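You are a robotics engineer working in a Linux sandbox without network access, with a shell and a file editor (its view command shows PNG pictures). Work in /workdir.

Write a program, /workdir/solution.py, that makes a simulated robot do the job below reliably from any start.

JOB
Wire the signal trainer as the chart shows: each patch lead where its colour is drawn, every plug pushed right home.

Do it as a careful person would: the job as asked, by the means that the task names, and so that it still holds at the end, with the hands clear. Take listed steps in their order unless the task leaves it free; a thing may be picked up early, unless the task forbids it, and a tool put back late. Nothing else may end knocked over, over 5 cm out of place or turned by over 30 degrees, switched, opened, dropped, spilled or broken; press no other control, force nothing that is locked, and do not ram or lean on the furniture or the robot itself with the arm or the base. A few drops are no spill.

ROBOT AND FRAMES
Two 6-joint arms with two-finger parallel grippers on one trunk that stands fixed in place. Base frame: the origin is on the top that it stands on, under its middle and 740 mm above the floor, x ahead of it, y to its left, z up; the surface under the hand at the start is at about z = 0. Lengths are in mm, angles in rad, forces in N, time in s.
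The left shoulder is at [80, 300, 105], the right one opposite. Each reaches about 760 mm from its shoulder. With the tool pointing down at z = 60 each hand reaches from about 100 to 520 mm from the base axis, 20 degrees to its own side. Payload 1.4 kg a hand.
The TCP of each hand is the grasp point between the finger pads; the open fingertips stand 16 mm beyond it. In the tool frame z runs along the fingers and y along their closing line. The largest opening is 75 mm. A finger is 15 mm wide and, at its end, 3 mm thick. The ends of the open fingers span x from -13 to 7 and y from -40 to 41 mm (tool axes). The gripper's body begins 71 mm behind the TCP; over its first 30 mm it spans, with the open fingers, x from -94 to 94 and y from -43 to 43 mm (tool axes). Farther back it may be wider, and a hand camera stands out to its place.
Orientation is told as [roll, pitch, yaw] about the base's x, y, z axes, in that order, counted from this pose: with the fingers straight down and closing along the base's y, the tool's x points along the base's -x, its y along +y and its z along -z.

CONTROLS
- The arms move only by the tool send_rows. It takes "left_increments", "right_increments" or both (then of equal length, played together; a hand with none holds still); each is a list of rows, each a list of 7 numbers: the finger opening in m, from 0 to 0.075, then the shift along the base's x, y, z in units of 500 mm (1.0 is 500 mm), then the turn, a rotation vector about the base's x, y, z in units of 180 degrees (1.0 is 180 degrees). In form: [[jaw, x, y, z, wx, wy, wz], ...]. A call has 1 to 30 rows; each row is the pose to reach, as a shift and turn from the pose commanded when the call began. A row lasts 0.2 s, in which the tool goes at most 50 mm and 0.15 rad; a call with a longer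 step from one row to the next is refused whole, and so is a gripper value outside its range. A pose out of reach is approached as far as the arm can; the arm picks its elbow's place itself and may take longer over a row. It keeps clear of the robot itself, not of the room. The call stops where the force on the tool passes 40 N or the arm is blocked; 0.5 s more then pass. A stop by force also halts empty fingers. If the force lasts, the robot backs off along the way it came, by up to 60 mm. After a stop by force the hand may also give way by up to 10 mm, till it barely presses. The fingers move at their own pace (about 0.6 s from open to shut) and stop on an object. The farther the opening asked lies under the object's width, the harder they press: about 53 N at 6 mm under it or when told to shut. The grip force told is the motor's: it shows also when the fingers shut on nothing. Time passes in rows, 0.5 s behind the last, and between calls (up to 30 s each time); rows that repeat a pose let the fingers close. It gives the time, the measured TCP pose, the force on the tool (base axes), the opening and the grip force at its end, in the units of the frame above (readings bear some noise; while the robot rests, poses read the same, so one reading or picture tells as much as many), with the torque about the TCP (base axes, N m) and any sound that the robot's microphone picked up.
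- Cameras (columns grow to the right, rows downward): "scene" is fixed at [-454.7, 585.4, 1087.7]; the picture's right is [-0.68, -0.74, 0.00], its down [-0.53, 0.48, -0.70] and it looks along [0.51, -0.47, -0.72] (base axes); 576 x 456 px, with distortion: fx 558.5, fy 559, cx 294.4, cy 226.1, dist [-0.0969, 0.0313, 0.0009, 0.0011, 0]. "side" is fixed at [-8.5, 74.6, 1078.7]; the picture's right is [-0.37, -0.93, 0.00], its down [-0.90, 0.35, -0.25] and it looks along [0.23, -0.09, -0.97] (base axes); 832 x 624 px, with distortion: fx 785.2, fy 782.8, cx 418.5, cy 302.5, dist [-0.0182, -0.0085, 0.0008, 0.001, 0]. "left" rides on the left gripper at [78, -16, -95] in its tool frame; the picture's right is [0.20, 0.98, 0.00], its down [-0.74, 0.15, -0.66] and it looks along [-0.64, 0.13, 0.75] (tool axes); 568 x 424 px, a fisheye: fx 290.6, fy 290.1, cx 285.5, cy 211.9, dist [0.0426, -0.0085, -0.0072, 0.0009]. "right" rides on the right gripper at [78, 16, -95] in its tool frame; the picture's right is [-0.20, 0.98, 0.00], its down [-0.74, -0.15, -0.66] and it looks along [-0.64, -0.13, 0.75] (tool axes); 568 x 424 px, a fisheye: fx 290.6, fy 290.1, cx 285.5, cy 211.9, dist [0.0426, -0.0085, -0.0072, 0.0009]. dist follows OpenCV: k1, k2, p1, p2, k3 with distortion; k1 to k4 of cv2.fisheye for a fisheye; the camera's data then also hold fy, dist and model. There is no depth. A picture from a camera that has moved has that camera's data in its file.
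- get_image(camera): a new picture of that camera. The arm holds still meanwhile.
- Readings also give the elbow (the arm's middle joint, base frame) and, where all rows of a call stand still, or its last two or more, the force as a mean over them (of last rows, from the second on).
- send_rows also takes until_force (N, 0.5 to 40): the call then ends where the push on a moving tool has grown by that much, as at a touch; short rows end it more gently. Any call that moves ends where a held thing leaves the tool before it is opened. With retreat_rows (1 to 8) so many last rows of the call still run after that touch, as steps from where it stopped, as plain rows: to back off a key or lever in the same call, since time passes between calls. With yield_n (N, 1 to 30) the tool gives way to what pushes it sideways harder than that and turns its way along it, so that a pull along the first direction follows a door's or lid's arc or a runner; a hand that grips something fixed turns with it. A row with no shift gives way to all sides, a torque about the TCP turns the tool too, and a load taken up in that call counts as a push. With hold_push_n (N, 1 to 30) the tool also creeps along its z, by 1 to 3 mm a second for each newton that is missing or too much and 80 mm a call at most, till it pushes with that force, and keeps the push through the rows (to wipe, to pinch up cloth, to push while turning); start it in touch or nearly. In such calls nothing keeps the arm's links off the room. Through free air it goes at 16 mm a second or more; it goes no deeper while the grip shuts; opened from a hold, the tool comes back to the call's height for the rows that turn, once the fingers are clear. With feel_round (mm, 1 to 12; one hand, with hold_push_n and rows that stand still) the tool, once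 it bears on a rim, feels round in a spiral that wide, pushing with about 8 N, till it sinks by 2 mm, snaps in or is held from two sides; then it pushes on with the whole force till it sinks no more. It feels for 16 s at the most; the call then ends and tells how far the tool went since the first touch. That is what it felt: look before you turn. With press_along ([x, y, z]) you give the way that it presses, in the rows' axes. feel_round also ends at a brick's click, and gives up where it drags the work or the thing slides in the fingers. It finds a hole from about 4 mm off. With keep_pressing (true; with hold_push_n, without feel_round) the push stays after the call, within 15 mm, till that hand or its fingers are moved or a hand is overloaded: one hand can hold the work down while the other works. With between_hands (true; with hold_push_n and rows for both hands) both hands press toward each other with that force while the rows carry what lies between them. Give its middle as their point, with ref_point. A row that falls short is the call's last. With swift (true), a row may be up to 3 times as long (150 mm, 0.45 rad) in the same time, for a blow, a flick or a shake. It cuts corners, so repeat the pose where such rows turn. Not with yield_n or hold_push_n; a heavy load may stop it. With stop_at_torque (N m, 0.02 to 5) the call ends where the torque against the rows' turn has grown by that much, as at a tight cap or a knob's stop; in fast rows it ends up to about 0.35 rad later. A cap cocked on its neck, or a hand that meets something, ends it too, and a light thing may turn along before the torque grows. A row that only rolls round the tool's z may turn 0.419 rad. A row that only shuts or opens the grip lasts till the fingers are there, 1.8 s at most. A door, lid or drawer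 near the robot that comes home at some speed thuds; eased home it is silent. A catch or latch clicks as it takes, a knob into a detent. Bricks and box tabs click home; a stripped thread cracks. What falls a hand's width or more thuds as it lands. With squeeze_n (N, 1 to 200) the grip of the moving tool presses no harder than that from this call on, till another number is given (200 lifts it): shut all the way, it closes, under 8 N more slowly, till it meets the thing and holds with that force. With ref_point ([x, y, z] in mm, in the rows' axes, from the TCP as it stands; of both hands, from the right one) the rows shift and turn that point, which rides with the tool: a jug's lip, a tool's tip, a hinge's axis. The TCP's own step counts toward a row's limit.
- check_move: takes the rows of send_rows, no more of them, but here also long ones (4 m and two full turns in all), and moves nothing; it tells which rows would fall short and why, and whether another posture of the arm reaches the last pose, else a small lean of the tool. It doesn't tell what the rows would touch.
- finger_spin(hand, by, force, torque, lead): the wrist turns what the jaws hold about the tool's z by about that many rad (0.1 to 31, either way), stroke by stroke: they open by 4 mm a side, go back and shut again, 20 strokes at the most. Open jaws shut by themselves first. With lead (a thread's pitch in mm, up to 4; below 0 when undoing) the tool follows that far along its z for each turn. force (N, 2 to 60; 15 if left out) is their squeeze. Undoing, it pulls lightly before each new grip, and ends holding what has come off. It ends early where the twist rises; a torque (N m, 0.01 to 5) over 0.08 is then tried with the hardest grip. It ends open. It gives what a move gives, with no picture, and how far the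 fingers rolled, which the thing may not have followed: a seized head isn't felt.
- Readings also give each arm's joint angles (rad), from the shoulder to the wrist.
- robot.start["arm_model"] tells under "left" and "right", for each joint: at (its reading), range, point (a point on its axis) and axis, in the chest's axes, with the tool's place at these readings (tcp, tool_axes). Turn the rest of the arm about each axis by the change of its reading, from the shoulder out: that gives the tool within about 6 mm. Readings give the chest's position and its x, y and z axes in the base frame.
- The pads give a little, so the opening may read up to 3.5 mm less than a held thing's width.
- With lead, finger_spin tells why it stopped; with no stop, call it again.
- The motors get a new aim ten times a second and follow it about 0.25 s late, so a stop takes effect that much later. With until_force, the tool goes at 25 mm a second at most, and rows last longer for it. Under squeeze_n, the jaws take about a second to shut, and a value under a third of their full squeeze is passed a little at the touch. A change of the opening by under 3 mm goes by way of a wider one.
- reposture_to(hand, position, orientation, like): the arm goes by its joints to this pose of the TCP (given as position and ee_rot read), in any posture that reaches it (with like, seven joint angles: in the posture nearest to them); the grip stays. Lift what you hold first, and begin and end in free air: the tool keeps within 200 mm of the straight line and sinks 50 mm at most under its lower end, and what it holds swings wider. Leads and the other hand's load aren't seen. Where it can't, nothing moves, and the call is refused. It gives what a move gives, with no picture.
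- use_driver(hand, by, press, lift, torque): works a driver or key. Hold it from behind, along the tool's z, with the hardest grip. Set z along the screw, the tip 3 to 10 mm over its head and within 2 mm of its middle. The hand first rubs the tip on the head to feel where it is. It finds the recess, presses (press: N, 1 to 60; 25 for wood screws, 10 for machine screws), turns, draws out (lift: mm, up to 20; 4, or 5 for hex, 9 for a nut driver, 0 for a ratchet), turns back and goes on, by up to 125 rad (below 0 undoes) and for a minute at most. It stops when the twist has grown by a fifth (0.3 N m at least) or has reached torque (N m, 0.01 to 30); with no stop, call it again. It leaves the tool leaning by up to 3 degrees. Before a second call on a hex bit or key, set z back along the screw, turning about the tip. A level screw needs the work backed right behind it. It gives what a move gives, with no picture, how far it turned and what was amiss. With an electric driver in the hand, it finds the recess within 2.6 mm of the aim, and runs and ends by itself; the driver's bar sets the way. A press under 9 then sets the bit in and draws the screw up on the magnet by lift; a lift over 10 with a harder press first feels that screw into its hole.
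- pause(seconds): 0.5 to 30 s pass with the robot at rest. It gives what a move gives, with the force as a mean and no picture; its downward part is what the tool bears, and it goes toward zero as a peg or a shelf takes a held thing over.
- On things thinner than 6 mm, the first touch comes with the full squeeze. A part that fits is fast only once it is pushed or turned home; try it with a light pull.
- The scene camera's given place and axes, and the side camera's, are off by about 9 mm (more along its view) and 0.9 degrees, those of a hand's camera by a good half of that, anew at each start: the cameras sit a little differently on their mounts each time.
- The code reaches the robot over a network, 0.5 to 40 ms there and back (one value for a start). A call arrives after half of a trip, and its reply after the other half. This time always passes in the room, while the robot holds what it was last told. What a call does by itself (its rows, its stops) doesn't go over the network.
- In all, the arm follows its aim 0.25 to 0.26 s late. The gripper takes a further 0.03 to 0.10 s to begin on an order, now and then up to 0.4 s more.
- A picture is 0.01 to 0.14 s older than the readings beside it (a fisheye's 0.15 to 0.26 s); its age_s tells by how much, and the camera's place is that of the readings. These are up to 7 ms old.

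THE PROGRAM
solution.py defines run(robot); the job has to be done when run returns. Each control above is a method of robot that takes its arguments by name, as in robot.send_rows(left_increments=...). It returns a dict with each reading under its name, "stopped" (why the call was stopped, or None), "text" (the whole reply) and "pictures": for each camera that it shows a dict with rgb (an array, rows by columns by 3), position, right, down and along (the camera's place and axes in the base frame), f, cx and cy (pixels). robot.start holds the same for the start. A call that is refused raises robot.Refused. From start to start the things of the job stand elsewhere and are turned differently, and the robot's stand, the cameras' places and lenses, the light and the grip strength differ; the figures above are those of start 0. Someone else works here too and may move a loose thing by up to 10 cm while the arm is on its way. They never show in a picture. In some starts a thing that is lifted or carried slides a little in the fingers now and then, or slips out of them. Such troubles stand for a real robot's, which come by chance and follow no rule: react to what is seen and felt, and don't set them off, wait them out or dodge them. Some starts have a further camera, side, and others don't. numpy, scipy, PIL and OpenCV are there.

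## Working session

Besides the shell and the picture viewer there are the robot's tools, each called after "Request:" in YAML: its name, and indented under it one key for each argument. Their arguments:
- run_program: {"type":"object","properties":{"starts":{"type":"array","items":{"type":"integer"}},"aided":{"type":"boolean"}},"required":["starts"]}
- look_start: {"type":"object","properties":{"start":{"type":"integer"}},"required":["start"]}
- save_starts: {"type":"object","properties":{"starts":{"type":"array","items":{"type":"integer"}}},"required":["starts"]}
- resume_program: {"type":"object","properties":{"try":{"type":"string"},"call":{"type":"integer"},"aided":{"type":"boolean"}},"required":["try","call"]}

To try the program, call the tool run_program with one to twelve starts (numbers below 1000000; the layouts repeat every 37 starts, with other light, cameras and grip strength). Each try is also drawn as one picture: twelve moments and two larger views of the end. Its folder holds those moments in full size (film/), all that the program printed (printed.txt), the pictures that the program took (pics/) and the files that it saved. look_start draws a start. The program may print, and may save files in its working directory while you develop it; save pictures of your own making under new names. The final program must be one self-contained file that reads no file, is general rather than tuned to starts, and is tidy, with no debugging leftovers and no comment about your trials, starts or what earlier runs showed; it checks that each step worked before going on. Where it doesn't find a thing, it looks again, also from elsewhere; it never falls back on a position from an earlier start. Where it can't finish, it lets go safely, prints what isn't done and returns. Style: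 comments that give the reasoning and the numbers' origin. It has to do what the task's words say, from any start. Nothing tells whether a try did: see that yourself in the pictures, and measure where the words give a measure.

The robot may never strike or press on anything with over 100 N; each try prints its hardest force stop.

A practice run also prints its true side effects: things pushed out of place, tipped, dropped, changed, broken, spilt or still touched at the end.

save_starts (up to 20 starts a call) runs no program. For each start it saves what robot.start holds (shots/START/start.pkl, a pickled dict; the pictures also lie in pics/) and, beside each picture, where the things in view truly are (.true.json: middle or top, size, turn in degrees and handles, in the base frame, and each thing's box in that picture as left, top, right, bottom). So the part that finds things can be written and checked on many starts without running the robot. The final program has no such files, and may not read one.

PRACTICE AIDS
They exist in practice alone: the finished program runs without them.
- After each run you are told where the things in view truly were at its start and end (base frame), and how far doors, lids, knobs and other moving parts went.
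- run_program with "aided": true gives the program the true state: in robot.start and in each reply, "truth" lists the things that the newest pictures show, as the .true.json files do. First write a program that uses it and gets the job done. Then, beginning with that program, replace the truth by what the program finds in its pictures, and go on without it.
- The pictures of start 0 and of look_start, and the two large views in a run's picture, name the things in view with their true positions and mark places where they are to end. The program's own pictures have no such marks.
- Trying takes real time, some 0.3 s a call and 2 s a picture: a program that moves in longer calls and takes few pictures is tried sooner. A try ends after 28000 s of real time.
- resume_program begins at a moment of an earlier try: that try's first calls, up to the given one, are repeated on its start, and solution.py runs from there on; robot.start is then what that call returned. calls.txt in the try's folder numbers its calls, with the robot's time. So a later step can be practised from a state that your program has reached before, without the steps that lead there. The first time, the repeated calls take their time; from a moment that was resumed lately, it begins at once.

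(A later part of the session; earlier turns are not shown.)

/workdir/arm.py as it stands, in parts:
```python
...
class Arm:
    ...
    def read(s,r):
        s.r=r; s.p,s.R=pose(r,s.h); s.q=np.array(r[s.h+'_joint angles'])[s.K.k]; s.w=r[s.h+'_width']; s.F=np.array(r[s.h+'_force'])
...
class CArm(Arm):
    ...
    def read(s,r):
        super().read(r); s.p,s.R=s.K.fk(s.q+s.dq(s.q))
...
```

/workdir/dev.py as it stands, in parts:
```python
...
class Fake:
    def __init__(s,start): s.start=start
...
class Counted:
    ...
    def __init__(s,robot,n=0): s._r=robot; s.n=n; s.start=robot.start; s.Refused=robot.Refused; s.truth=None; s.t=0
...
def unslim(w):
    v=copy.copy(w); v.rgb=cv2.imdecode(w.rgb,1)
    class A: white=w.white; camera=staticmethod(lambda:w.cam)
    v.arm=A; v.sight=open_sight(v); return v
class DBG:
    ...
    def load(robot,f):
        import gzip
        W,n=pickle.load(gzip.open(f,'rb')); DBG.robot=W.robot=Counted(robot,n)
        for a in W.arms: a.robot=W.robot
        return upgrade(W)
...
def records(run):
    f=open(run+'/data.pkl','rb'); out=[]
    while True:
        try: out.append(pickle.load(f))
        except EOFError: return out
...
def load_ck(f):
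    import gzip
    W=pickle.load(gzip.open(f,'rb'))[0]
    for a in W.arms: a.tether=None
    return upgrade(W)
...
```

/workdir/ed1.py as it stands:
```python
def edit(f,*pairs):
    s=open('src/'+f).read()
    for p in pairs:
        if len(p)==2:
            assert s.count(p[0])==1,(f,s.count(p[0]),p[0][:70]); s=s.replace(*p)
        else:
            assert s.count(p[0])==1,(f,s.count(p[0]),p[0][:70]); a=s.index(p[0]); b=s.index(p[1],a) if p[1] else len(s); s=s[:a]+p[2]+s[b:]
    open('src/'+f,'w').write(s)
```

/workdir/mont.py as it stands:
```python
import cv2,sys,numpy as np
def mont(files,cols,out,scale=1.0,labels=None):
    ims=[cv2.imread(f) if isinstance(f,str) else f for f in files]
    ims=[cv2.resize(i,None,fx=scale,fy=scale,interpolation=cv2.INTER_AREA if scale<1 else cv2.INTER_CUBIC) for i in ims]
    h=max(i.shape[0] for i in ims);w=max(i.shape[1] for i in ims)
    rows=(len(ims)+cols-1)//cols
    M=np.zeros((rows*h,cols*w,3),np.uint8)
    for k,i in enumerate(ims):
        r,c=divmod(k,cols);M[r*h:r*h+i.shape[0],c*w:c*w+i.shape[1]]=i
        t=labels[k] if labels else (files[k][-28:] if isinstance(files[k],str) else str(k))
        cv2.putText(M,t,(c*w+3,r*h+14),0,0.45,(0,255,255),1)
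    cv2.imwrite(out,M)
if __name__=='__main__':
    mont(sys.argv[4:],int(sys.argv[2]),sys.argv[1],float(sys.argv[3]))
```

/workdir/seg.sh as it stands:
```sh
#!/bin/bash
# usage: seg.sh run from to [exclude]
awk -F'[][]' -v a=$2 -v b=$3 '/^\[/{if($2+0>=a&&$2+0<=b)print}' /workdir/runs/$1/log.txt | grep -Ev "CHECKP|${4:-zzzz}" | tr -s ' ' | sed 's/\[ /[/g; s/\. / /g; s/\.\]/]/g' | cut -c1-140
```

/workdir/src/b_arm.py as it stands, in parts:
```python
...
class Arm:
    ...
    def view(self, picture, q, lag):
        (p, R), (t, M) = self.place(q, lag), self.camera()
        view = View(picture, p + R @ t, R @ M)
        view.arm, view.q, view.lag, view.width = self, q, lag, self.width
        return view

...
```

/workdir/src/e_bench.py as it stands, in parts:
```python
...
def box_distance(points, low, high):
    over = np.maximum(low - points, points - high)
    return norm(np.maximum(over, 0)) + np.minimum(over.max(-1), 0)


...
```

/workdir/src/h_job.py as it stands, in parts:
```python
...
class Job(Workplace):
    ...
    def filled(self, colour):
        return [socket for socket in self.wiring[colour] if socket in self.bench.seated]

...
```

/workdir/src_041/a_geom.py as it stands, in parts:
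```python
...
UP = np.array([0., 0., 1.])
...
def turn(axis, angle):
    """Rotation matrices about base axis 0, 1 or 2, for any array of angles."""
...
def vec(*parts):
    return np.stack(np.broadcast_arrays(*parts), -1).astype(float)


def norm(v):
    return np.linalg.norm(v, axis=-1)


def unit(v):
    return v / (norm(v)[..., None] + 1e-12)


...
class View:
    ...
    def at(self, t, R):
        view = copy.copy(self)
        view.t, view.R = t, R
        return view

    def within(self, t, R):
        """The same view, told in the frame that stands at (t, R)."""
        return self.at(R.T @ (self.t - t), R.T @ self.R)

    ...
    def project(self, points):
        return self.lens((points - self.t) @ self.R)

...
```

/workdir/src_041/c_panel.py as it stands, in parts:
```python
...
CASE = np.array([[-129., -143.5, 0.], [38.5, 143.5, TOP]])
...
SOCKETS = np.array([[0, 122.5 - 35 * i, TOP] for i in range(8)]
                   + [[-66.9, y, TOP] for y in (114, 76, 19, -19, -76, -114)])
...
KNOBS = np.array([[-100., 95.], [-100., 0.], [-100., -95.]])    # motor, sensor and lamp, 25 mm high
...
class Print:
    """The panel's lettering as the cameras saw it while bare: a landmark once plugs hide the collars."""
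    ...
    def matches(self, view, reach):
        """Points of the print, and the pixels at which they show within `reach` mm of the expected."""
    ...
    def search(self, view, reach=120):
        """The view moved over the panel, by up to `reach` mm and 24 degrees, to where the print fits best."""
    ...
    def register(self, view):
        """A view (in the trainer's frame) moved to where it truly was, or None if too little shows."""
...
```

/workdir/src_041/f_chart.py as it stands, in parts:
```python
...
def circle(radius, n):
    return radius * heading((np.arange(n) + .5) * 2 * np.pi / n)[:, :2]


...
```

```bash
cd /workdir && head -c 1500 t6[0-5].py | head -120; ls t*.py | tr '\n' ' '
```

```text
==> t60.py <==
from dev import *
import re,sys
from multiprocessing import Pool
# all placed views with the seated plugs' true heights
def one(d):
    out=[]; cks=sorted(glob.glob(d+'/ck_*.pkl'),key=lambda f:int(f.split('_')[-1][:-4]))
    if not cks or not os.path.exists(d+'/data.pkl'): return out
    W=load_ck(cks[0]); log=open(d+'/log.txt').read()
    C=[int(x) for x in re.findall(r'\[(\d+)\] CHECKPOINT',log)]; E=[int(x) for x in re.findall(r'\[(\d+)\] == EXAMINED',log)]
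    I=[int(x) for x in re.findall(r'\[(\d+)\] rises',log)]
    for r in records(d):
        if r[1]!='view': continue
        e=[e for e in E if max(c for c in C if c<e)<r[0]<=e]
        if not e and r[0] not in I: continue
        v=unslim(r[2]); pl=W.print.register(v.within(r[3],turn(2,r[4])))
        if pl is None: continue
        Z={}
        for t in r[2].truth or []:
            if 'banana' in t['name']:
                l=(np.array(t['centre'])-r[3])@turn(2,r[4]); k=norm(SOCKETS[:,:2]-l[:2]).argmin()
                if norm(SOCKETS[k,:2]-l[:2])<12 and 57<l[2]<70: Z[int(k)]=t['centre'][2]
        w=copy.copy(r[2]); w.t,w.R=pl.t,pl.R; w.truth=None
        nxt=[c for c in C if c>=r[0]]; tw=load_ck(d+'/ck_%d.pkl'%(nxt[0] if nxt and os.path.exists(d+'/ck_%d.pkl'%nxt[0]) else C[-1])).bench.twists if e else None
        out.append((d[5:],r[0],e[0] if e else None,w,dict(r[6]),Z,tw))
    return out
if __name__=='__main__':
    with Pool(2) as P: D=sum(P.map(one,sorted(sum((glob.glob(f'runs/{r}_start*') for r in sys.argv[1:
==> t61.py <==
from dev import *
D=pickle.load(open('placed.pkl','rb'))
G=collections.defaultdict(list)
for d in D:
    if d[2]: G[d[0],d[2]].append(d)
for k,g in G.items():
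    Z=collections.defaultdict(list)
    for d in g:
        for s,z in d[5].items(): Z[s].append(int(z))
    print(k,len(g),{s:(z[0],z[-1]) for s,z in Z.items() if max(z)>60})

==> t62.py <==
from dev import *
S=pickle.load(open('snaps.pkl','rb'))
H=collections.defaultdict(collections.Counter)
for r in S: H[min(int(r[5]),63)][(r[7][0]+10*(r[6]>7))]+=1
for z in sorted(H): print(z,sorted(H[z].items()))
D=pickle.load(open('placed.pkl','rb'))
G=collections.defaultdict(list)
for d in D:
    if d[2]: G[d[0],d[2]].append(d)
def hugging(view,layers,socket,colour):
    ring=SOCKETS[socket]+(np.array([8.5,10.5])[:,None,None]*heading(np.arange(24)*np.pi/12))[None]+np.array([2.5,4.5])[:,None,None,None]*UP
    ring=ring.reshape(-1,3); ray=unit(view.t-ring)
    s=np.arange(-10,50,1.5)[:,None,None]; line=ring+s*ray-SOCKETS[socket]
    inside=(norm(line[...,:2])<np.where(line[...,2]<30,8.3,4))&(line[...,2]>-.5)&(line[...,2]<40)
    before,behind=(inside&(s[...,0]>0)).any(0),(inside&(s[...,0]<=0)).any(0)
    uv=view.project(ring); F=np.array([ramp(sample(layers[c],uv)[...,0],.15,.6) for c in HUES])
    known=np.array([~before&~(behind&(c==colour or c[0]==COLLARS[socket] or c=='black'and COLLARS[socket]=='k'))&(sample(view.sight,uv)>0) for c in HUES])
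    known=known&~((F[:4].max(0)>.5)&(F<.5))
    return F*known,known
out=[]
for k,g in G.items():
    A=collections.defaultdict(list); Z={}; Rs=collections.defaultdict(list)
    for d in g:
        v=unslim(d[3]); layers={c:colour_layers(v,c) for c in HUES}; Z.update(d[5])
        for s,c in d[4].items():
            if norm(v.t-SOCKETS[s])<300:
                A[s].append(hugging(v,layers,s,c))
                p,_,r=seat_of(seat_fit(
==> t63.py <==
from dev import *
out=pickle.load(open('hug.pkl','rb'))
def two(sc):
    return np.max([np.minimum(sc,np.roll(sc,k,-1)) for k in range(4,13)],0)
for name,f in (('inner',lambda F,K:((F+.4)/(K+.8)).reshape(4,2,2,24)[:,:,0].max(1)),('inner low',lambda F,K:((F+.4)/(K+.8)).reshape(4,2,2,24)[:,0,0]),
   ('strict low',lambda F,K:(F/(F+.5+3*(K-F))).reshape(4,2,2,24)[:,0,0])):
  for tw in (0,1):
    rows=[]
    for k,s,c,z,A,R in out:
        if z is None: continue
        F,K=A.sum(0)[:,:4]; sc=f(F,K); sc=two(sc) if tw else sc
        rows.append((sc.max(),k[0][1:].replace('_start',':'),s,z,np.median(R) if R else -9))
    rows.sort(key=lambda r:-r[0])
    print(name,tw,' '.join('%d:%.2f(%d)'%(i,r[0],r[3]) for i,r in enumerate(rows) if r[3]>60 and r[1:3] not in (('41:20',9),('41:20',12))),'| p90 %.2f'%rows[25][0])

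==> t64.py <==
from dev import *
import re
out=pickle.load(open('hug.pkl','rb'))
def force(run,call,s):
    f=None;last=None;fs=None
    for l in open(f'runs/{run}/log.txt'):
        m=re.match(r'\[(\d+)\] (.*)',l)
        if not m or int(m.group(1))>call: continue
        t=m.group(2)
        if t.startswith('peck'): fs=None
        if t.startswith('press') and 'snap' in t and fs is None: fs=float(t.split()[1])
        if t.startswith('== SEATED') and int(t.split()[-1])==s: last=fs
    return last
rows=[]
for k,s,c,z,A,R in out:
    F,K=A.sum(0)[:,:4]; sc=((F+.4)/(K+.8)).reshape(4,2,2,24)[:,0,0]
    rows.append((k[0][1:].replace('_start',':'),k[1],s,c,z,sc.max(),list(HUES)[sc.max(1).argmax()],R,force(k[0],k[1],s),len(A)))
print(len(rows))
for r in sorted(rows,key=lambda r:-r[5]):
    med=sorted(r[7])[(len(r[7])-1)//2] if r[7] else -9
    if r[5]>.79 or med>1.2 or (r[4] or 0)>60: print(*r[:5],'%.2f'%r[5],r[6][:3],np.array(r[7]).tolist(),r[8],r[9])

==> t65.py <==
from dev import *
import re
E=[]
for d in sorted(glob.glob('runs/041_start*')+glob.glob('runs/038_start*')):
    for l in open(d+'/log.txt'):
        if 'HOME grip' in l:
            m=re.search(r'\] (-?\d+) side (-?\d+) tip err \[(.*)\]',l); s=int(m.group(1))*DEG; e=np.array(m.group(3).split(),float)
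            E.append([e[0]*np.cos(s)-e[2]*np.sin(s),e[1],e[0]*np.sin(s)+e[2]*np.cos(s)])
E=np.array(E); print(len(E),np.percentile(E,[5,25,50,75,95],axis=0))
W=load_ck('runs/041_start5/ck_1103.pkl'); b=W.bench
for arm in W.workers:
t1.py t10.py t11.py t12.py t13.py t14.py t15.py t16.py t17.py t18.py t19.py t2.py t20.py t21.py t22.py t23.py t24.py t25.py t26.py t27.py t28.py t29.py t3.py t30.py t31.py t32.py t33.py t34.py t35.py t36.py t37.py t38.py t39.py t4.py t40.py t41.py t42.py t43.py t44.py t45.py t46.py t47.py t48.py t49.py t5.py t50.py t51.py t52.py t53.py t54.py t55.py t56.py t57.py t58.py t59.py t6.py t60.py t61.py t62.py t63.py t64.py t65.py t66.py t67.py t68.py t7.py t70.py t71.py t72.py t73.py t74.py t75.py t8.py t9.py tr.py 
```

```bash
cd /workdir && python3 t64.py | cut -c1-150 | head -50
```

```text
299
41:0 1280 10 red 61.0 0.97 yel [1.5, 2.0, 1.0] 16.0 15
41:0 1144 10 red 63.0 0.96 yel [2.25, 2.5, 2.5] 14.0 15
41:15 824 0 red 62.0 0.96 yel [1.5, 2.0, 2.5] 16.0 14
41:26 771 0 red 63.0 0.94 yel [1.75, 1.5] 14.0 8
41:14 948 9 blue 63.0 0.92 red [1.75, 2.25, 1.75, 1.75, 1.75, 4.0] 14.0 11
41:20 999 3 yellow 63.0 0.92 gre [2.5, 2.75, 2.5] 20.0 5
41:6 791 10 red None 0.92 yel [6.0] 12.0 5
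41:6 791 9 blue None 0.92 gre [4.5, 2.75, 3.25, 4.25] 18.0 4
37:18 1026 10 red 63.0 0.91 yel [2.25, 2.0] 20.0 6
41:14 1049 9 blue 62.0 0.91 red [1.25, 1.5, 1.0, 0.5, 1.25, 0.75, 0.5, 1.0] 16.0 14
41:20 1094 3 yellow 61.0 0.90 gre [0.75, 1.25, 2.0] 18.0 6
37:24 1092 9 blue 60.0 0.89 yel [] 16.0 5
41:26 895 9 blue 60.0 0.89 red [0.5, 0.5, 0.25, 0.5, 0.75] 14.0 12
37:24 1153 2 green 60.0 0.88 yel [6.0] 16.0 13
37:25 733 10 red None 0.87 gre [1.75, 4.5, 1.75, 1.25] 16.0 7
41:0 1144 9 blue 60.0 0.86 yel [0.75, 0.75, 0.25, 0.5, 0.5, 1.0] 14.0 11
37:24 1153 9 blue 60.0 0.86 red [0.25, 0.0, -0.25, 0.0, 0.0] 16.0 12
37:24 1181 2 green 60.0 0.86 red [0.25] 16.0 6
37:24 1181 9 blue 60.0 0.86 yel [] 16.0 6
37:24 1235 2 green 60.0 0.86 red [0.25] 16.0 13
37:5 1024 9 blue 60.0 0.86 yel [6.0, 4.75] 12.0 5
37:9 1066 3 yellow 60.0 0.86 gre [6.75, 0.5] 14.0 6
41:0 1280 9 blue 60.0 0.86 gre [0.75, 0.5, 0.5, 0.5, 1.0] 14.0 13
41:12 1215 2 green 60.0 0.86 yel [0.25, 1.0] 14.0 11
41:23 1108 2 green 60.0 0.86 yel [0.75, 0.75, 0.0] 12.0 10
41:23 1108 8 yellow 60.0 0.86 red [0.5, 0.25, 0.5, 0.75, 0.0, 0.25] 14.0 10
37:24 1181 10 red 60.0 0.85 yel [0.0] 14.0 6
41:0 1280 2 green 60.0 0.83 red [1.25] 12.0 12
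41:26 771 8 yellow 60.0 0.82 red [2.5, 1.25, 0.0, 1.75] 12.0 10
41:23 1108 10 red 60.0 0.81 yel [0.5, 1.0, 0.5, -1.0] 14.0 13
37:24 1092 2 green 60.0 0.80 yel [] 16.0 5
37:11 1032 3 yellow 62.0 0.78 red [2.5] 18.0 3
37:2 543 8 yellow 61.0 0.78 yel [0.75, 1.0, 1.25] None 6
37:24 1181 3 yellow 60.0 0.78 gre [4.75, 1.25] 20.0 6
37:8 1148 3 yellow None 0.78 red [1.25] 12.0 3
41:6 791 2 green None 0.78 gre [1.25] 14.0 3
37:24 1153 5 white None 0.50 red [-1.0, 5.0, 2.5] None 11
37:24 1181 12 white 60.0 0.50 red [1.5, 1.0, 1.25] 14.0 6
37:24 1235 5 white None 0.50 red [7.0, 5.5] None 10
37:8 1148 9 blue None 0.50 red [1.25] 12.0 4
41:0 1144 6 blue 60.0 0.50 red [1.5, 1.0, 0.75, 1.5, 1.75] 14.0 12
41:0 1144 12 white 60.0 0.50 red [1.25, 2.25] 14.0 15
41:0 1144 5 white 60.0 0.50 red [1.25, 1.0, 1.25, 1.25] 14.0 14
41:0 1280 12 white 60.0 0.50 red [2.0, 1.5, 1.0] 14.0 17
41:14 948 12 white 60.0 0.50 red [1.75, 1.5, 1.25, 1.25, 1.0] 12.0 6
41:14 1049 12 white 60.0 0.50 red [1.5, 1.5, 1.25, 1.0, 1.25, 1.0] 12.0 9
41:15 824 11 green 60.0 0.50 gre [1.25, 1.0, 1.75, 0.75, 1.5, 0.5, 1.5, 1.25, 1.0] 12.0 18
41:15 824 10 red 60.0 0.50 red [1.5] 18.0 20
41:15 824 6 blue None 0.50 blu [1.5, 1.25, 1.0] 12.0 10
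```

```bash
cd /workdir && ./seg.sh 044_start40 836 1000 "rises|travel|outside|trainer|pull|stroke" | cut -c1-130 | head -90
```

```text
[836] == EXAMINED 13 {2: (10, [], 'y77'), 11: (9, [0.75, 0.75, 0.75, 0.5, 0.25, 0.25, 0.5], 'g50'), 0: (9, [0.75, 0.25], 'r50'), 1
[836] == RESEAT 3
[838] no print
[839] about it [-1.2 -0.7 1 ] [6.6 1.2 2.6]
[840] gripped it 10.8
[842] heard pop
[842] == STIR 26
[848] held [3.7 0 16.1] 18 -> [0.7 -0.3 13.6] 14 sc 32 far 50@31 w 10.8 truth [2.7 -1.6 13.7] 17
[848] no print
[855] peck 0.64 [-0.6 -1 -0.9] [-7 2.2 4.4]
[856] press 10 [-0.8 -0.9 -1.4] [0 0.6 12.4] 
[859] held [0.6 -0.3 13.7] 14 -> [0.2 -0.5 14.2] 16 sc 42 far 44@27 w 10.8 truth [2.1 -1.3 14.9] 19
[859] no print
[863] peck 0.1 [-0.6 0.5 -1.4] [-5 -1.5 5.8]
[864] press 10 [-1.1 0.6 -1.7] [-0.2 -0.8 12 ] 
[867] held [0.4 -0.4 13.7] 16 -> [-0.8 -0.9 13.1] 16 sc 40 far 37@17 w 10.8 truth [3 -1.1 13.9] 14
[867] no print
[871] peck 0.38 [-0.7 -0.5 0.1] [-5.7 -0.8 7.4]
[872] press 10 [-1.4 1.4 -0.1] [2.4 0 15.4] 
[873] == STIR 30
[879] held [-1.5 -1.1 14.4] 16 -> [-3.6 -1.5 12.6] 11 sc 22 far 42@24 w 10.8 truth [2.5 -1.7 13.8] 13
[879] no print
[886] peck 0.66 [0.4 0.4 0.5] [-6.1 2.9 5.2]
[887] press 10 [0.7 -1.2 0 ] [2.6 -0.8 15.5] 
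[890] held [-4.6 -1.7 14.3] 11 -> [-3.2 -1.3 16.2] 14 sc 43 far 43@14 w 10.8 truth [1.1 -1.6 15.1] 19
[890] no print
[894] peck 0.37 [-0.5 -0.4 -2.4] [-2.5 0.1 5.7]
[895] press 10 [-1.1 -0.8 -2.9] [3.1 0.1 15.6] 
[898] held [-2.3 -1.1 14.5] 14 -> [-3.9 -1.6 13.8] 14 sc 33 far 33@24 w 10.8 truth [2.9 -0.8 14.6] 9
[898] no print
[904] peck 0.21 [-0 -0.2 -0 ] [-5.1 -1.1 5.9]
[905] press 10 [-1.7 4.4 -0.3] [4.2 -0.5 12.9] 
[908] held [-4.6 -1.7 15 ] 14 -> [-4.7 -1.7 14.8] 14 sc 34 far 32@10 w 10.8 truth [2.8 -1.2 14.1] 9
[908] no print
[915] peck 0.33 [-0.7 -0.5 -1 ] [-6.3 1.5 7.5]
[916] press 10 [-0.1 -3.7 -1.1] [3.7 -0.5 16.5] 
[917] == STIR 40
[923] held [-4.7 -1.7 14.8] 14 -> [-3.9 -1.4 15.9] 14 sc 35 far 37@27 w 10.8 truth [1.7 -1.8 14.7] 19
[923] no print
[930] peck 0.31 [-0.5 0.1 -1.9] [-7.6 0 4.8]
[931] press 10 [-0.7 0.7 -2.4] [1.5 0.4 13.7] 
[934] held [-3.3 -1.3 14.8] 14 -> [-2.8 -1.1 15.8] 16 sc 38 far 40@25 w 10.8 truth [1.8 -1.1 14.6] 20
[934] no print
[941] peck 1.0 [-2.4 0.7 -2 ] [-6.5 -1 4.3]
[942] press 10 [-2.6 -0.5 -2.3] [3.4 -0.2 15.3] 
[945] held [-2.2 -1 14.7] 16 -> [-2.2 -0.9 15.3] 17 sc 38 far 38@26 w 10.8 truth [2.6 -0.9 14.4] 19
[945] no print
[952] peck 0.9 [-2.3 -0.5 -1.4] [-5.8 -0.6 5.7]
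[953] press 10 [-4.1 6.1 -1.7] [2.4 -1.4 14.3] 
[956] held [-2 -0.9 14.8] 17 -> [-1.7 -1.2 15.9] 20 sc 44 far 43@20 w 10.8 truth [2 -0.6 14.5] 17
[956] no print
[960] peck 0.29 [-1.2 -0.9 -2.2] [-3.6 2 6.1]
[961] press 10 [-0.4 -6.5 -2.6] [4.1 0.7 15.2] 
[962] == STIR 20
[967] SETBACK the plug did not go into socket OUT 1
[990] plugs yellow q0.53 [-68 171 7] 127 d1 r-7 q0.40 [-15 158 8] -19 d-8 r-9
[990] plans
[994] plugs yellow q0.80 [-69 169 8] -54 d10 r3 q0.47 [68 160 8] -5 d-7 r5 q0.46 [-76 183 7] 109 q0.42 [30 165 7] 164 d1 r-10
[994] plans right P 2.1/3.7 right M 1.8/4.3
[996] plugs yellow q0.43! [-70 170 15] -58 d-12 r10 q0.41! [-77 179 11] 135 d20 r-14 q0.37 [44 224 7] 12 d0 r10 q0.35 [62 225 7] 2
[996] plans right P 1.3/14.5 right M 2.0/17.2
[996] == PLAN yellow 3 right cost 1.29 14.55 slant 72.39 at [-69.5 169.5 14.6] open 28.0 roll 0.0
[998] over it [0.7 1.1 -1.2] q 0.69 of 0.43
[999] down [1.2 -0.8 7.7] [-1.1 1.1 3.9]
[1000] down [0.7 -0.7 0.2] [-0.2 1.7 9.9]
```

```bash
cd /workdir && for s in 37 39 40 42 46 47 48 53 55 58 61 62; do echo $s $(grep -c "no print" runs/044_start$s/log.txt) $(grep -c "\] sight" runs/044_start$s/log.txt) $(grep "no print" runs/044_start$s/log.txt | cut -d' ' -f1 | tr -d '[]' | tr '\n' ' '); done; sed -n '/^class Print/,$p' src/c_panel.py
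```

```text
37 3 25 866 1030 1063
39 0 33
40 15 22 336 772 782 838 848 859 867 879 890 898 908 923 934 945 956
42 7 17 729 740 750 806 818 827 836
46 0 18
47 1 19 802
48 5 40 1347 1355 1369 1378 1516
53 4 19 678 686 695 932
55 2 25 685 737
58 5 32 765 1026 1034 1071 1255
61 8 36 979 989 1211 1221 1287 1424 1672 1699
62 6 18 689 764 776 787 871 879
class Print:
    """The panel's lettering as the cameras saw it while bare: a landmark once plugs hide the collars."""
    STEP, HALF = .5, 18                 # mm per pixel; pixels from a patch's middle to its edge

    def __init__(self, views):
        self.spots = grid(CASE[0, 0] - 15, CASE[1, 0] + 15, CASE[0, 1] - 15, CASE[1, 1] + 15, self.STEP, TOP)
        self.ink = np.ma.median(np.ma.stack([self.plan(view) for view in views]), 0).filled(0).astype(np.float32)
        flat = ((norm(self.spots[..., None, :2] - KNOBS).min(-1) > 24)
                & (box_distance(self.spots * [1, 1, .5], *CASE) < -9))
        corners = cv2.goodFeaturesToTrack(self.ink, 110, .02, 15, mask=flat.astype(np.uint8), blockSize=15)
        self.marks = corners[:, 0, ::-1].astype(int)

    def plan(self, view, spots=None):
        uv = view.project(self.spots if spots is None else spots)
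        shade = np.log(sample(view.rgb.min(-1).astype(np.float32), uv) + 25)
        seen = (sample(view.sight, uv) > .9).astype(np.float32)
        return np.ma.array(smooth(shade, .8) - smooth(shade * seen, 10) / (smooth(seen, 10) + 1e-6), mask=seen == 0)

    def matches(self, view, reach):
        """Points of the print, and the pixels at which they show within `reach` mm of the expected."""
        plan, points, pixels = self.plan(view).filled(0).astype(np.float32), [], []
        a, b = self.HALF, self.HALF + int(reach / self.STEP)
        for i, j in self.marks:
            window = plan[i - b:i + b + 1, j - b:j + b + 1]
            score = cv2.matchTemplate(window, self.ink[i - a:i + a + 1, j - a:j + a + 1], cv2.TM_CCOEFF_NORMED)
            u, v = np.unravel_index(score.argmax(), score.shape)
            if score[u, v] > .75 and 0 < min(u, v) and max(u, v) < len(score) - 1:
                low, high = score[[u - 1, u], [v, v - 1]], score[[u + 1, u], [v, v + 1]]
                peak = [u, v] + .5 * (low - high) / (low + high - 2 * score[u, v] - 1e-9)
                points.append(self.spots[i, j])
                pixels.append(view.project(self.spots[i, j] + vec(*(peak - b + a) * self.STEP, 0)))
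        return np.array(points), np.array(pixels)

    def search(self, view, reach=120):
        """The view moved over the panel, by up to `reach` mm and 24 degrees, to where the print fits best."""
        def coarse(plan):
            return cv2.resize(np.clip(plan, -.4, .1).astype(np.float32), None, fx=.25, fy=.25, interpolation=cv2.INTER_AREA)
        low, high = self.spots[0, 0] - reach, self.spots[-1, -1] + reach
        plan, ink = coarse(self.plan(view, grid(low[0], high[0], low[1], high[1], self.STEP, TOP)).filled(0)), coarse(self.ink)
        fits, step = [], 4 * self.STEP
        for yaw in np.arange(-24, 24.1, 1.5) * DEG:
            spots = grid(low[0], high[0], low[1], high[1], step) @ turn(2, yaw).T
            score = cv2.matchTemplate(sample(plan, (spots - low)[..., 1::-1] / step), ink - ink.mean(), cv2.TM_CCORR)
            fits.append((score.max(), yaw, np.unravel_index(score.argmax(), score.shape)))
        _, yaw, shift = max(fits)
        return view.within(turn(2, yaw) @ vec(*np.multiply(shift, step) - reach, 0), turn(2, yaw))

    def register(self, view):
        """A view (in the trainer's frame) moved to where it truly was, or None if too little shows."""
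        moved = view
        for reach, scale in ((12, 2.), (3, .5)):
            points, pixels = self.matches(moved, reach)
            if len(points) < 6:
                return None
            moved = resect(view, points, pixels, scale, 4., .015, moved)
        return moved if (norm(moved.project(points) - pixels) < 1).sum() >= 6 else None
```

```bash
cd /workdir && cat > t76.py <<'E'
from dev import *
import re
out=[]
for s in (37,39,40,42,46,47,48,53,55,58,61,62):
    d=f'runs/044_start{s}'; log=open(d+'/log.txt').read()
    N={int(x):None for x in re.findall(r'\[(\d+)\] no print',log)}
    N.update({int(a):int(b) for a,b in re.findall(r'\[(\d+)\] sight (\d+)',log)})
    W=load_ck(sorted(glob.glob(d+'/ck_*.pkl'))[0]); V=[]
    for r in records(d):
        if r[1]=='view' and r[0] in N:
            w=copy.copy(r[2]); w.truth=None; V.append((r[0],N[r[0]],w,r[3],r[4],r[6]))
    out.append((s,W.print,V))
pickle.dump(out,open('sights.pkl','wb'))
ims=[];L=[]
for s,P,V in out:
    last=-99
    for n,k,w,t,yaw,seated in V:
        if k is None and n-last>40:
            last=n; v=unslim(w).within(t,turn(2,yaw)); pts,px=P.matches(v,12); im=v.rgb[...,::-1].copy()
            for m in P.marks:
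                uv=v.project(P.spots[m[0],m[1]]); cv2.circle(im,tuple(uv.round().astype(int).tolist()),2,(255,0,255),-1)
            for uv in px: cv2.circle(im,tuple(uv.round().astype(int).tolist()),5,(0,255,255),1)
            ims.append(cv2.resize(im,None,fx=.8,fy=.8,interpolation=cv2.INTER_AREA)); L.append(f'{s}:{n} m{len(pts)}')
print(len(ims)); mont(ims[:12],3,'v/a.png',1,labels=L[:12])
E
python3 t76.py
```

```text
19
```

View /workdir/v/a.png

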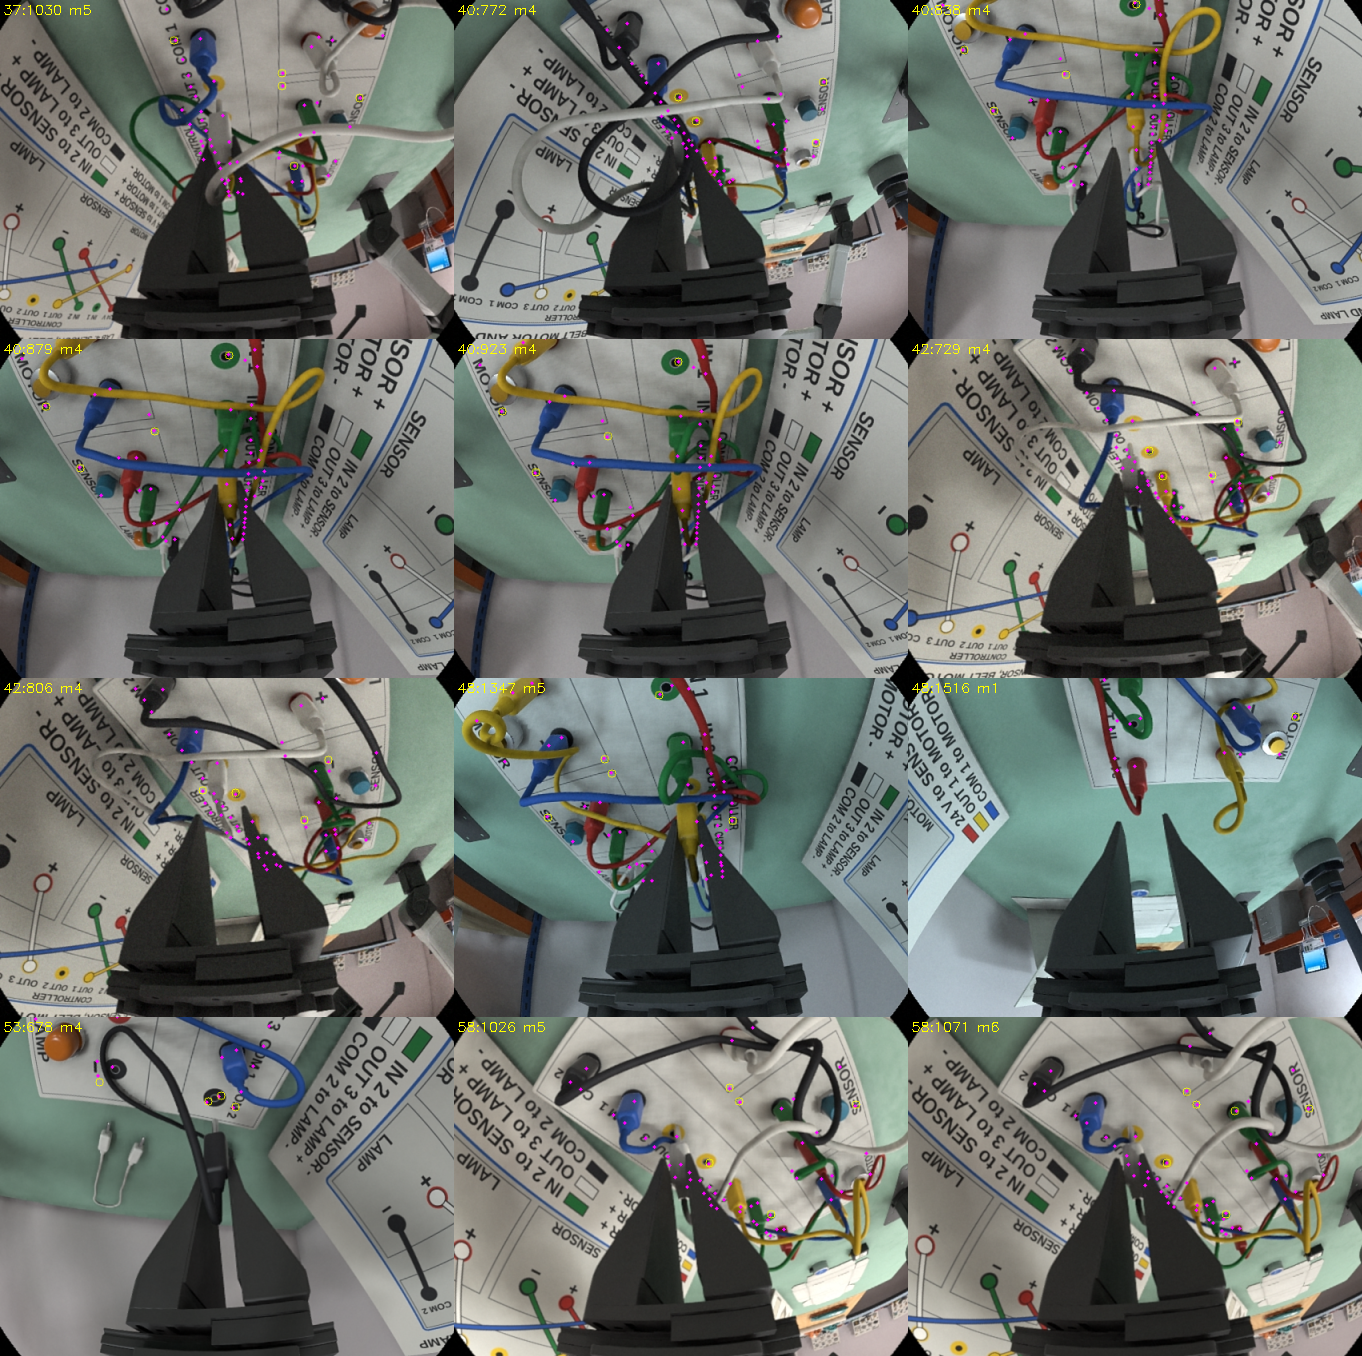

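```bash
cd /workdir && sed -n '/^def resect/,/^def [a-z]*_/p' src/*.py | head -24; sed -n '/^def optimise/,/^$/p' src/*.py; cat > t77.py <<'E'
from dev import *
D=pickle.load(open('sights.pkl','rb'))
s,P,V=D[2]
im=np.clip(128+P.ink*250,0,255).astype(np.uint8); im=cv2.cvtColor(im,cv2.COLOR_GRAY2BGR)
for m in P.marks: cv2.circle(im,(int(m[1]),int(m[0])),2,(255,0,255),-1)
cv2.imwrite('v/a.png',cv2.resize(im[::-1,::-1],None,fx=2,fy=2)); print(len(P.marks))
E
python3 t77.py
```

```text
def resect(view, points, pixels, scale, shift=25., twist=.08, guess=None):
    """The view moved so that the points fall on the pixels; errors over `scale` px count less."""
    def moved(x):
        return view.at(view.t + x[:3] * shift, exp_rot(x[3:] * twist) @ view.R)

    def misfit(x):
        e = moved(x).project(points) - pixels
        size = norm(e)[:, None] / scale + 1e-9
        return np.r_[(e * np.sqrt(np.log1p(size * size)) / size).ravel() * 2 / scale, x]
    guess = guess or view
    return moved(least_squares(misfit, np.r_[(guess.t - view.t) / shift, log_rot(guess.R @ view.R.T) / twist]).x)


def collar_centres(view, span):
def optimise(score, x, spread, rounds=14, size=240):
    """Cross-entropy search; score(population, blur) is asked with ever sharper outlines."""
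    random = np.random.default_rng(0)
    shape = np.diag(spread)
    for blur in np.geomspace(2.5, .7, rounds):
        population = x + random.standard_normal((size, len(x))) @ shape
        best = population[np.argsort(-score(population, blur))[:size // 8]]
        cov = .7 * (best - x).T @ (best - x) / len(best) + .3 * shape.T @ shape
        x, shape = best.mean(0), np.linalg.cholesky(cov + 1e-12 * np.eye(len(x))).T
    return x

59
```

View /workdir/v/a.png

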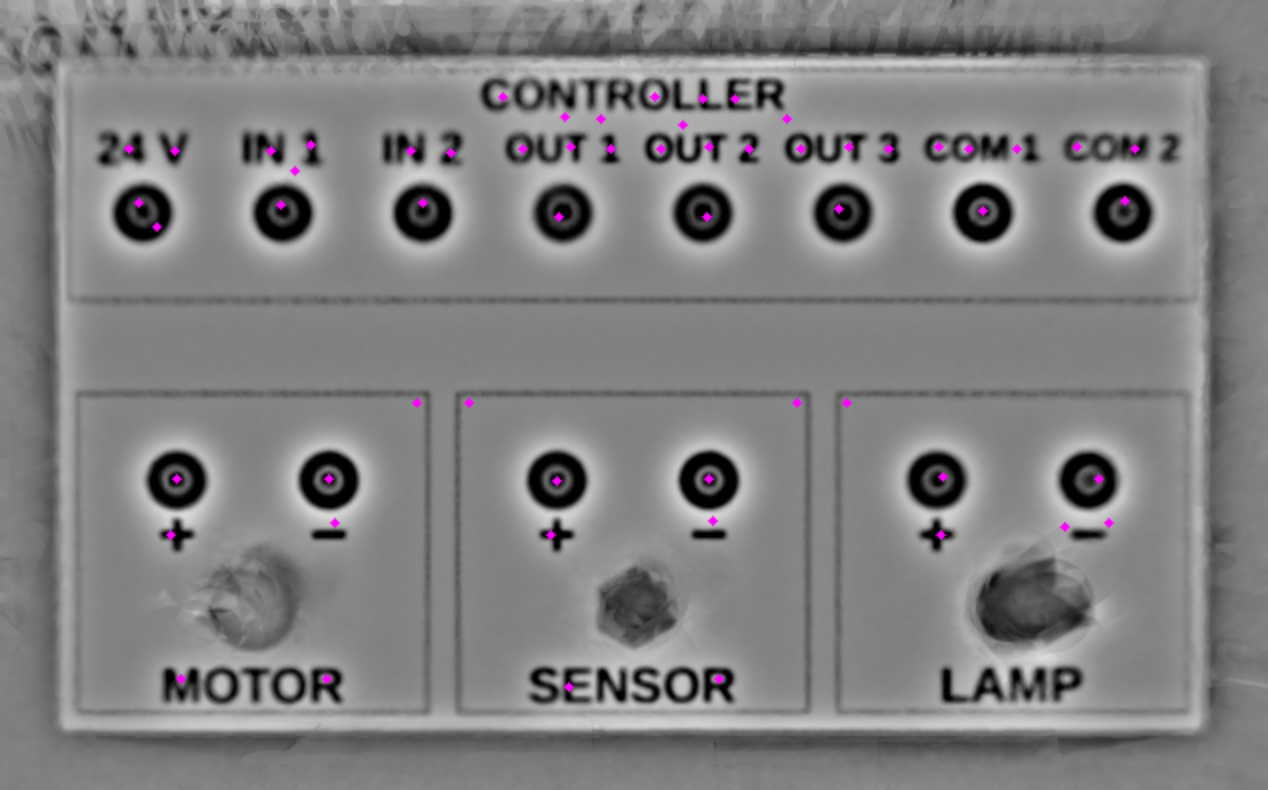

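```bash
cd /workdir && cp -r src src_044 && grep -n "resect(" src/*.py && cat > e1.py <<'E'
from ed1 import edit
import glob
f=[g for g in glob.glob('src/*.py') if 'def resect' in open(g).read()][0].split('/')[1]
edit(f,('''def resect(view, points, pixels, scale, shift=25., twist=.08, guess=None):
    """The view moved so that the points fall on the pixels; errors over `scale` px count less."""
''','''def resect(view, points, pixels, scale, shift=25., twist=.08, guess=None, runs=0.):
    """The view moved so that the points fall on the pixels; errors over `scale` px count less.

    For a point on a line, `runs` gives the line's direction in the picture, in which it is free.
    """
'''),('''        e = moved(x).project(points) - pixels
''','''        e = across(moved(x).project(points) - pixels, runs)
'''),('''def resect(''','''def across(vectors, runs):
    return vectors - (vectors * runs).sum(-1, keepdims=True) * runs


def resect('''))
edit('c_panel.py',('''        flat = ((norm(self.spots''','''    def plan(''','''        flat = ((norm(self.spots[..., None, :2] - KNOBS).min(-1) > 24)
                & (box_distance(self.spots * [1, 1, .5], *CASE) < -9))
        corners = cv2.goodFeaturesToTrack(self.ink, 110, .02, 15, mask=flat.astype(np.uint8), blockSize=15)
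        # Marks are (row, column, direction of the line that they lie on, if any).
        self.marks = [(i, j, 0 * UP) for j, i in corners[:, 0].astype(int)]
        slopes = [ndimage.uniform_filter(slope ** 2, 2 * self.HALF) for slope in np.gradient(self.ink)]
        for axis in (0, 1):
            line = (flat & (slopes[axis] < .2 * slopes[1 - axis]) & (self.ink < -.05)
                    & (self.ink == ndimage.minimum_filter1d(self.ink, 9, 1 - axis)))
            self.marks += [(*at, np.eye(3)[axis]) for at in np.argwhere(line) if at[axis] % self.HALF == 0]

'''),('''    def matches(''','''    def search(''','''    def matches(self, view, reach, lines):
        """Points of the print, the pixels at which they show within `reach` mm of the expected,
        and how their lines run there."""
        plan, found = self.plan(view).filled(0).astype(np.float32), []
        a, b = self.HALF, self.HALF + int(reach / self.STEP)
        for i, j, run in self.marks:
            window = plan[i - b:i + b + 1, j - b:j + b + 1]
            score = cv2.matchTemplate(window, self.ink[i - a:i + a + 1, j - a:j + a + 1], cv2.TM_CCOEFF_NORMED)
            score -= (np.tensordot(run[:2], np.indices(score.shape) - b + a, 1) / 20) ** 2
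            u, v = np.unravel_index(score.argmax(), score.shape)
            if score[u, v] > .75 and 0 < min(u, v) and max(u, v) < len(score) - 1 and (lines or not run.any()):
                low, high = score[[u - 1, u], [v, v - 1]], score[[u + 1, u], [v, v + 1]]
                peak = [u, v] + .5 * (low - high) / (low + high - 2 * score[u, v] - 1e-9)
                shown = view.project(self.spots[i, j] + vec(*(peak - b + a) * self.STEP, 0) + np.outer([0, 1], run))
                found.append(np.r_[self.spots[i, j], shown[0], unit(shown[1] - shown[0])])
        return np.split(np.reshape(found, (-1, 7)), [3, 5], 1)

'''),('''    def register(''',None,'''    def register(self, view):
        """A view (in the trainer's frame) moved to where it truly was, or None if too little shows."""
        moved = view
        for reach, scale in ((12, 2.), (3.5, .8), (2, .5)):
            points, pixels, runs = self.matches(moved, reach, reach < 4)    # some lines lie only 7 mm apart
            if len(points) > 2:
                moved = resect(view, points, pixels, scale, 4., .015, moved, runs)
        fits, corner = norm(across(moved.project(points) - pixels, runs)) < 1, ~runs.any(1)
        return moved if (fits & corner).sum() >= max(6 - (fits & ~corner).sum() / 2, 2) else None
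'''))
E
python3 e1.py; grep -n "^def unit" -A3 src/a_geom.py; cat > t78.py <<'E'
from dev import *
import sys
old={}
exec(''.join(open(f).read() for f in sorted(glob.glob('src_044/[a-e]*.py'))),old)
D=pickle.load(open('sights.pkl','rb'))
def renew(P):
    Q=Print.__new__(Print); Q.plan=lambda v:np.ma.array(P.ink); Print.__init__(Q,[0]); del Q.plan; return Q
E=[];n=0;ok=0;T=0
for s,P,V in D:
    Q=renew(P); O=old['Print'].__new__(old['Print']); O.__dict__=P.__dict__; line=''
    for c,k,w,t,yaw,seated in V:
        v=unslim(w).within(t,turn(2,yaw)); t0=time.time(); a=Q.register(v); T+=time.time()-t0; n+=1
        p,R=v.t-v.R@w.cam[1].T@w.cam[0],v.R@w.cam[1].T; spot=SOCKETS[norm(SOCKETS[:,:2]-(p+R@[10,0,35])[:2]).argmin()]
        mouth=lambda pl:v.t+v.R@pl.R.T@(spot-pl.t)-spot
        if k is not None:
            b=O.register(v)
            if a is None: line+=' LOST%d'%c
            elif b is not None: E.append(mouth(a)-mouth(b))
        else: line+=' %d:%s'%(c,None if a is None else str(mouth(a)).replace(' ',',').replace(',,',','))
    print(s,len(Q.marks),line)
E=np.array(E); print(len(E),np.percentile(abs(E),[50,90,99,100],axis=0)*10,T/n)
im=np.clip(128+Q.ink*250,0,255).astype(np.uint8); im=cv2.cvtColor(im,cv2.COLOR_GRAY2BGR)
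for m in Q.marks: cv2.circle(im,(int(m[1]),int(m[0])),2,(255,0,255) if not m[2].any() else (0,255,0),-1)
cv2.imwrite('v/a.png',im[::-1,::-1])
E
python3 t78.py | cut -c1-420
```

```text
src/c_panel.py:52:def resect(view, points, pixels, scale, shift=25., twist=.08, guess=None):
src/c_panel.py:102:            view = resect(view, SOCKETS[list(found)], np.array(list(found.values())), scale)
src/c_panel.py:161:            moved = resect(view, points, pixels, scale, 4., .015, moved)
src/g_setup.py:261:        placed = [resect(self.refreshed(view).within(bench.t, bench.R), SOCKETS[list(found)],
57:def unit(v):
58-    return v / (norm(v)[..., None] + 1e-12)
59-
60-
37 142  1030:[,0.8,-0.7,0.7]
39 142 
40 142  772:[,1.1,-0.3,0.,] 838:[,0.5,-1.6,-1.6] 848:[,0.2,-1.5,-1.5] 859:[,0.3,-0.4,-0.8] 867:[-0.1,-1.2,-0.8] 879:[,0.1,-1.1,-1.,] 890:[-0.7,-0.2,-1.6] 898:[,0.5,-0.7,-0.7] 908:[,0.,-0.7,-0.6] 923:[,0.6,-0.2,-1.,] 934:[,0.3,-1.,-0.5] 945:[,1.1,-1.3,-0.5] 956:[,0.2,-1.3,-0.7]
42 143  729:[-0.3,1.1,-0.6] 740:[-0.1,-0.8,-0.3] 806:[,0.,-1.2,-0.4] 818:None 827:None
46 144 
47 147 
48 142  1347:[,0.2,-0.3,-0.1] 1355:[-0.,-0.9,-0.,] 1369:[,0.2,-0.6,0.1] 1516:None
53 139  678:None 686:None
55 145 
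58 142  1026:[-0.1,-0.6,0.,] 1034:[-0.1,0.6,0.5] 1071:[,0.3,-0.2,0.2]
61 140  979:[,1.,-0.5,-0.3] 1211:[-0.2,-1.5,-1.4] 1287:None 1424:[-0.1,0.3,0.3] 1672:[-0.2,-0.3,-0.2]
62 141  764:[-0.2,0.3,-0.6] 787:[,0.1,-1.2,-0.1] 871:[0.5,0.3,0.,]
304 [[0.2 0.2 0.4]
 [0.9 1.4 2.2]
 [2.3 3.9 6.6]
 [3.7 4.6 8.9]] 0.22116539758794448
```

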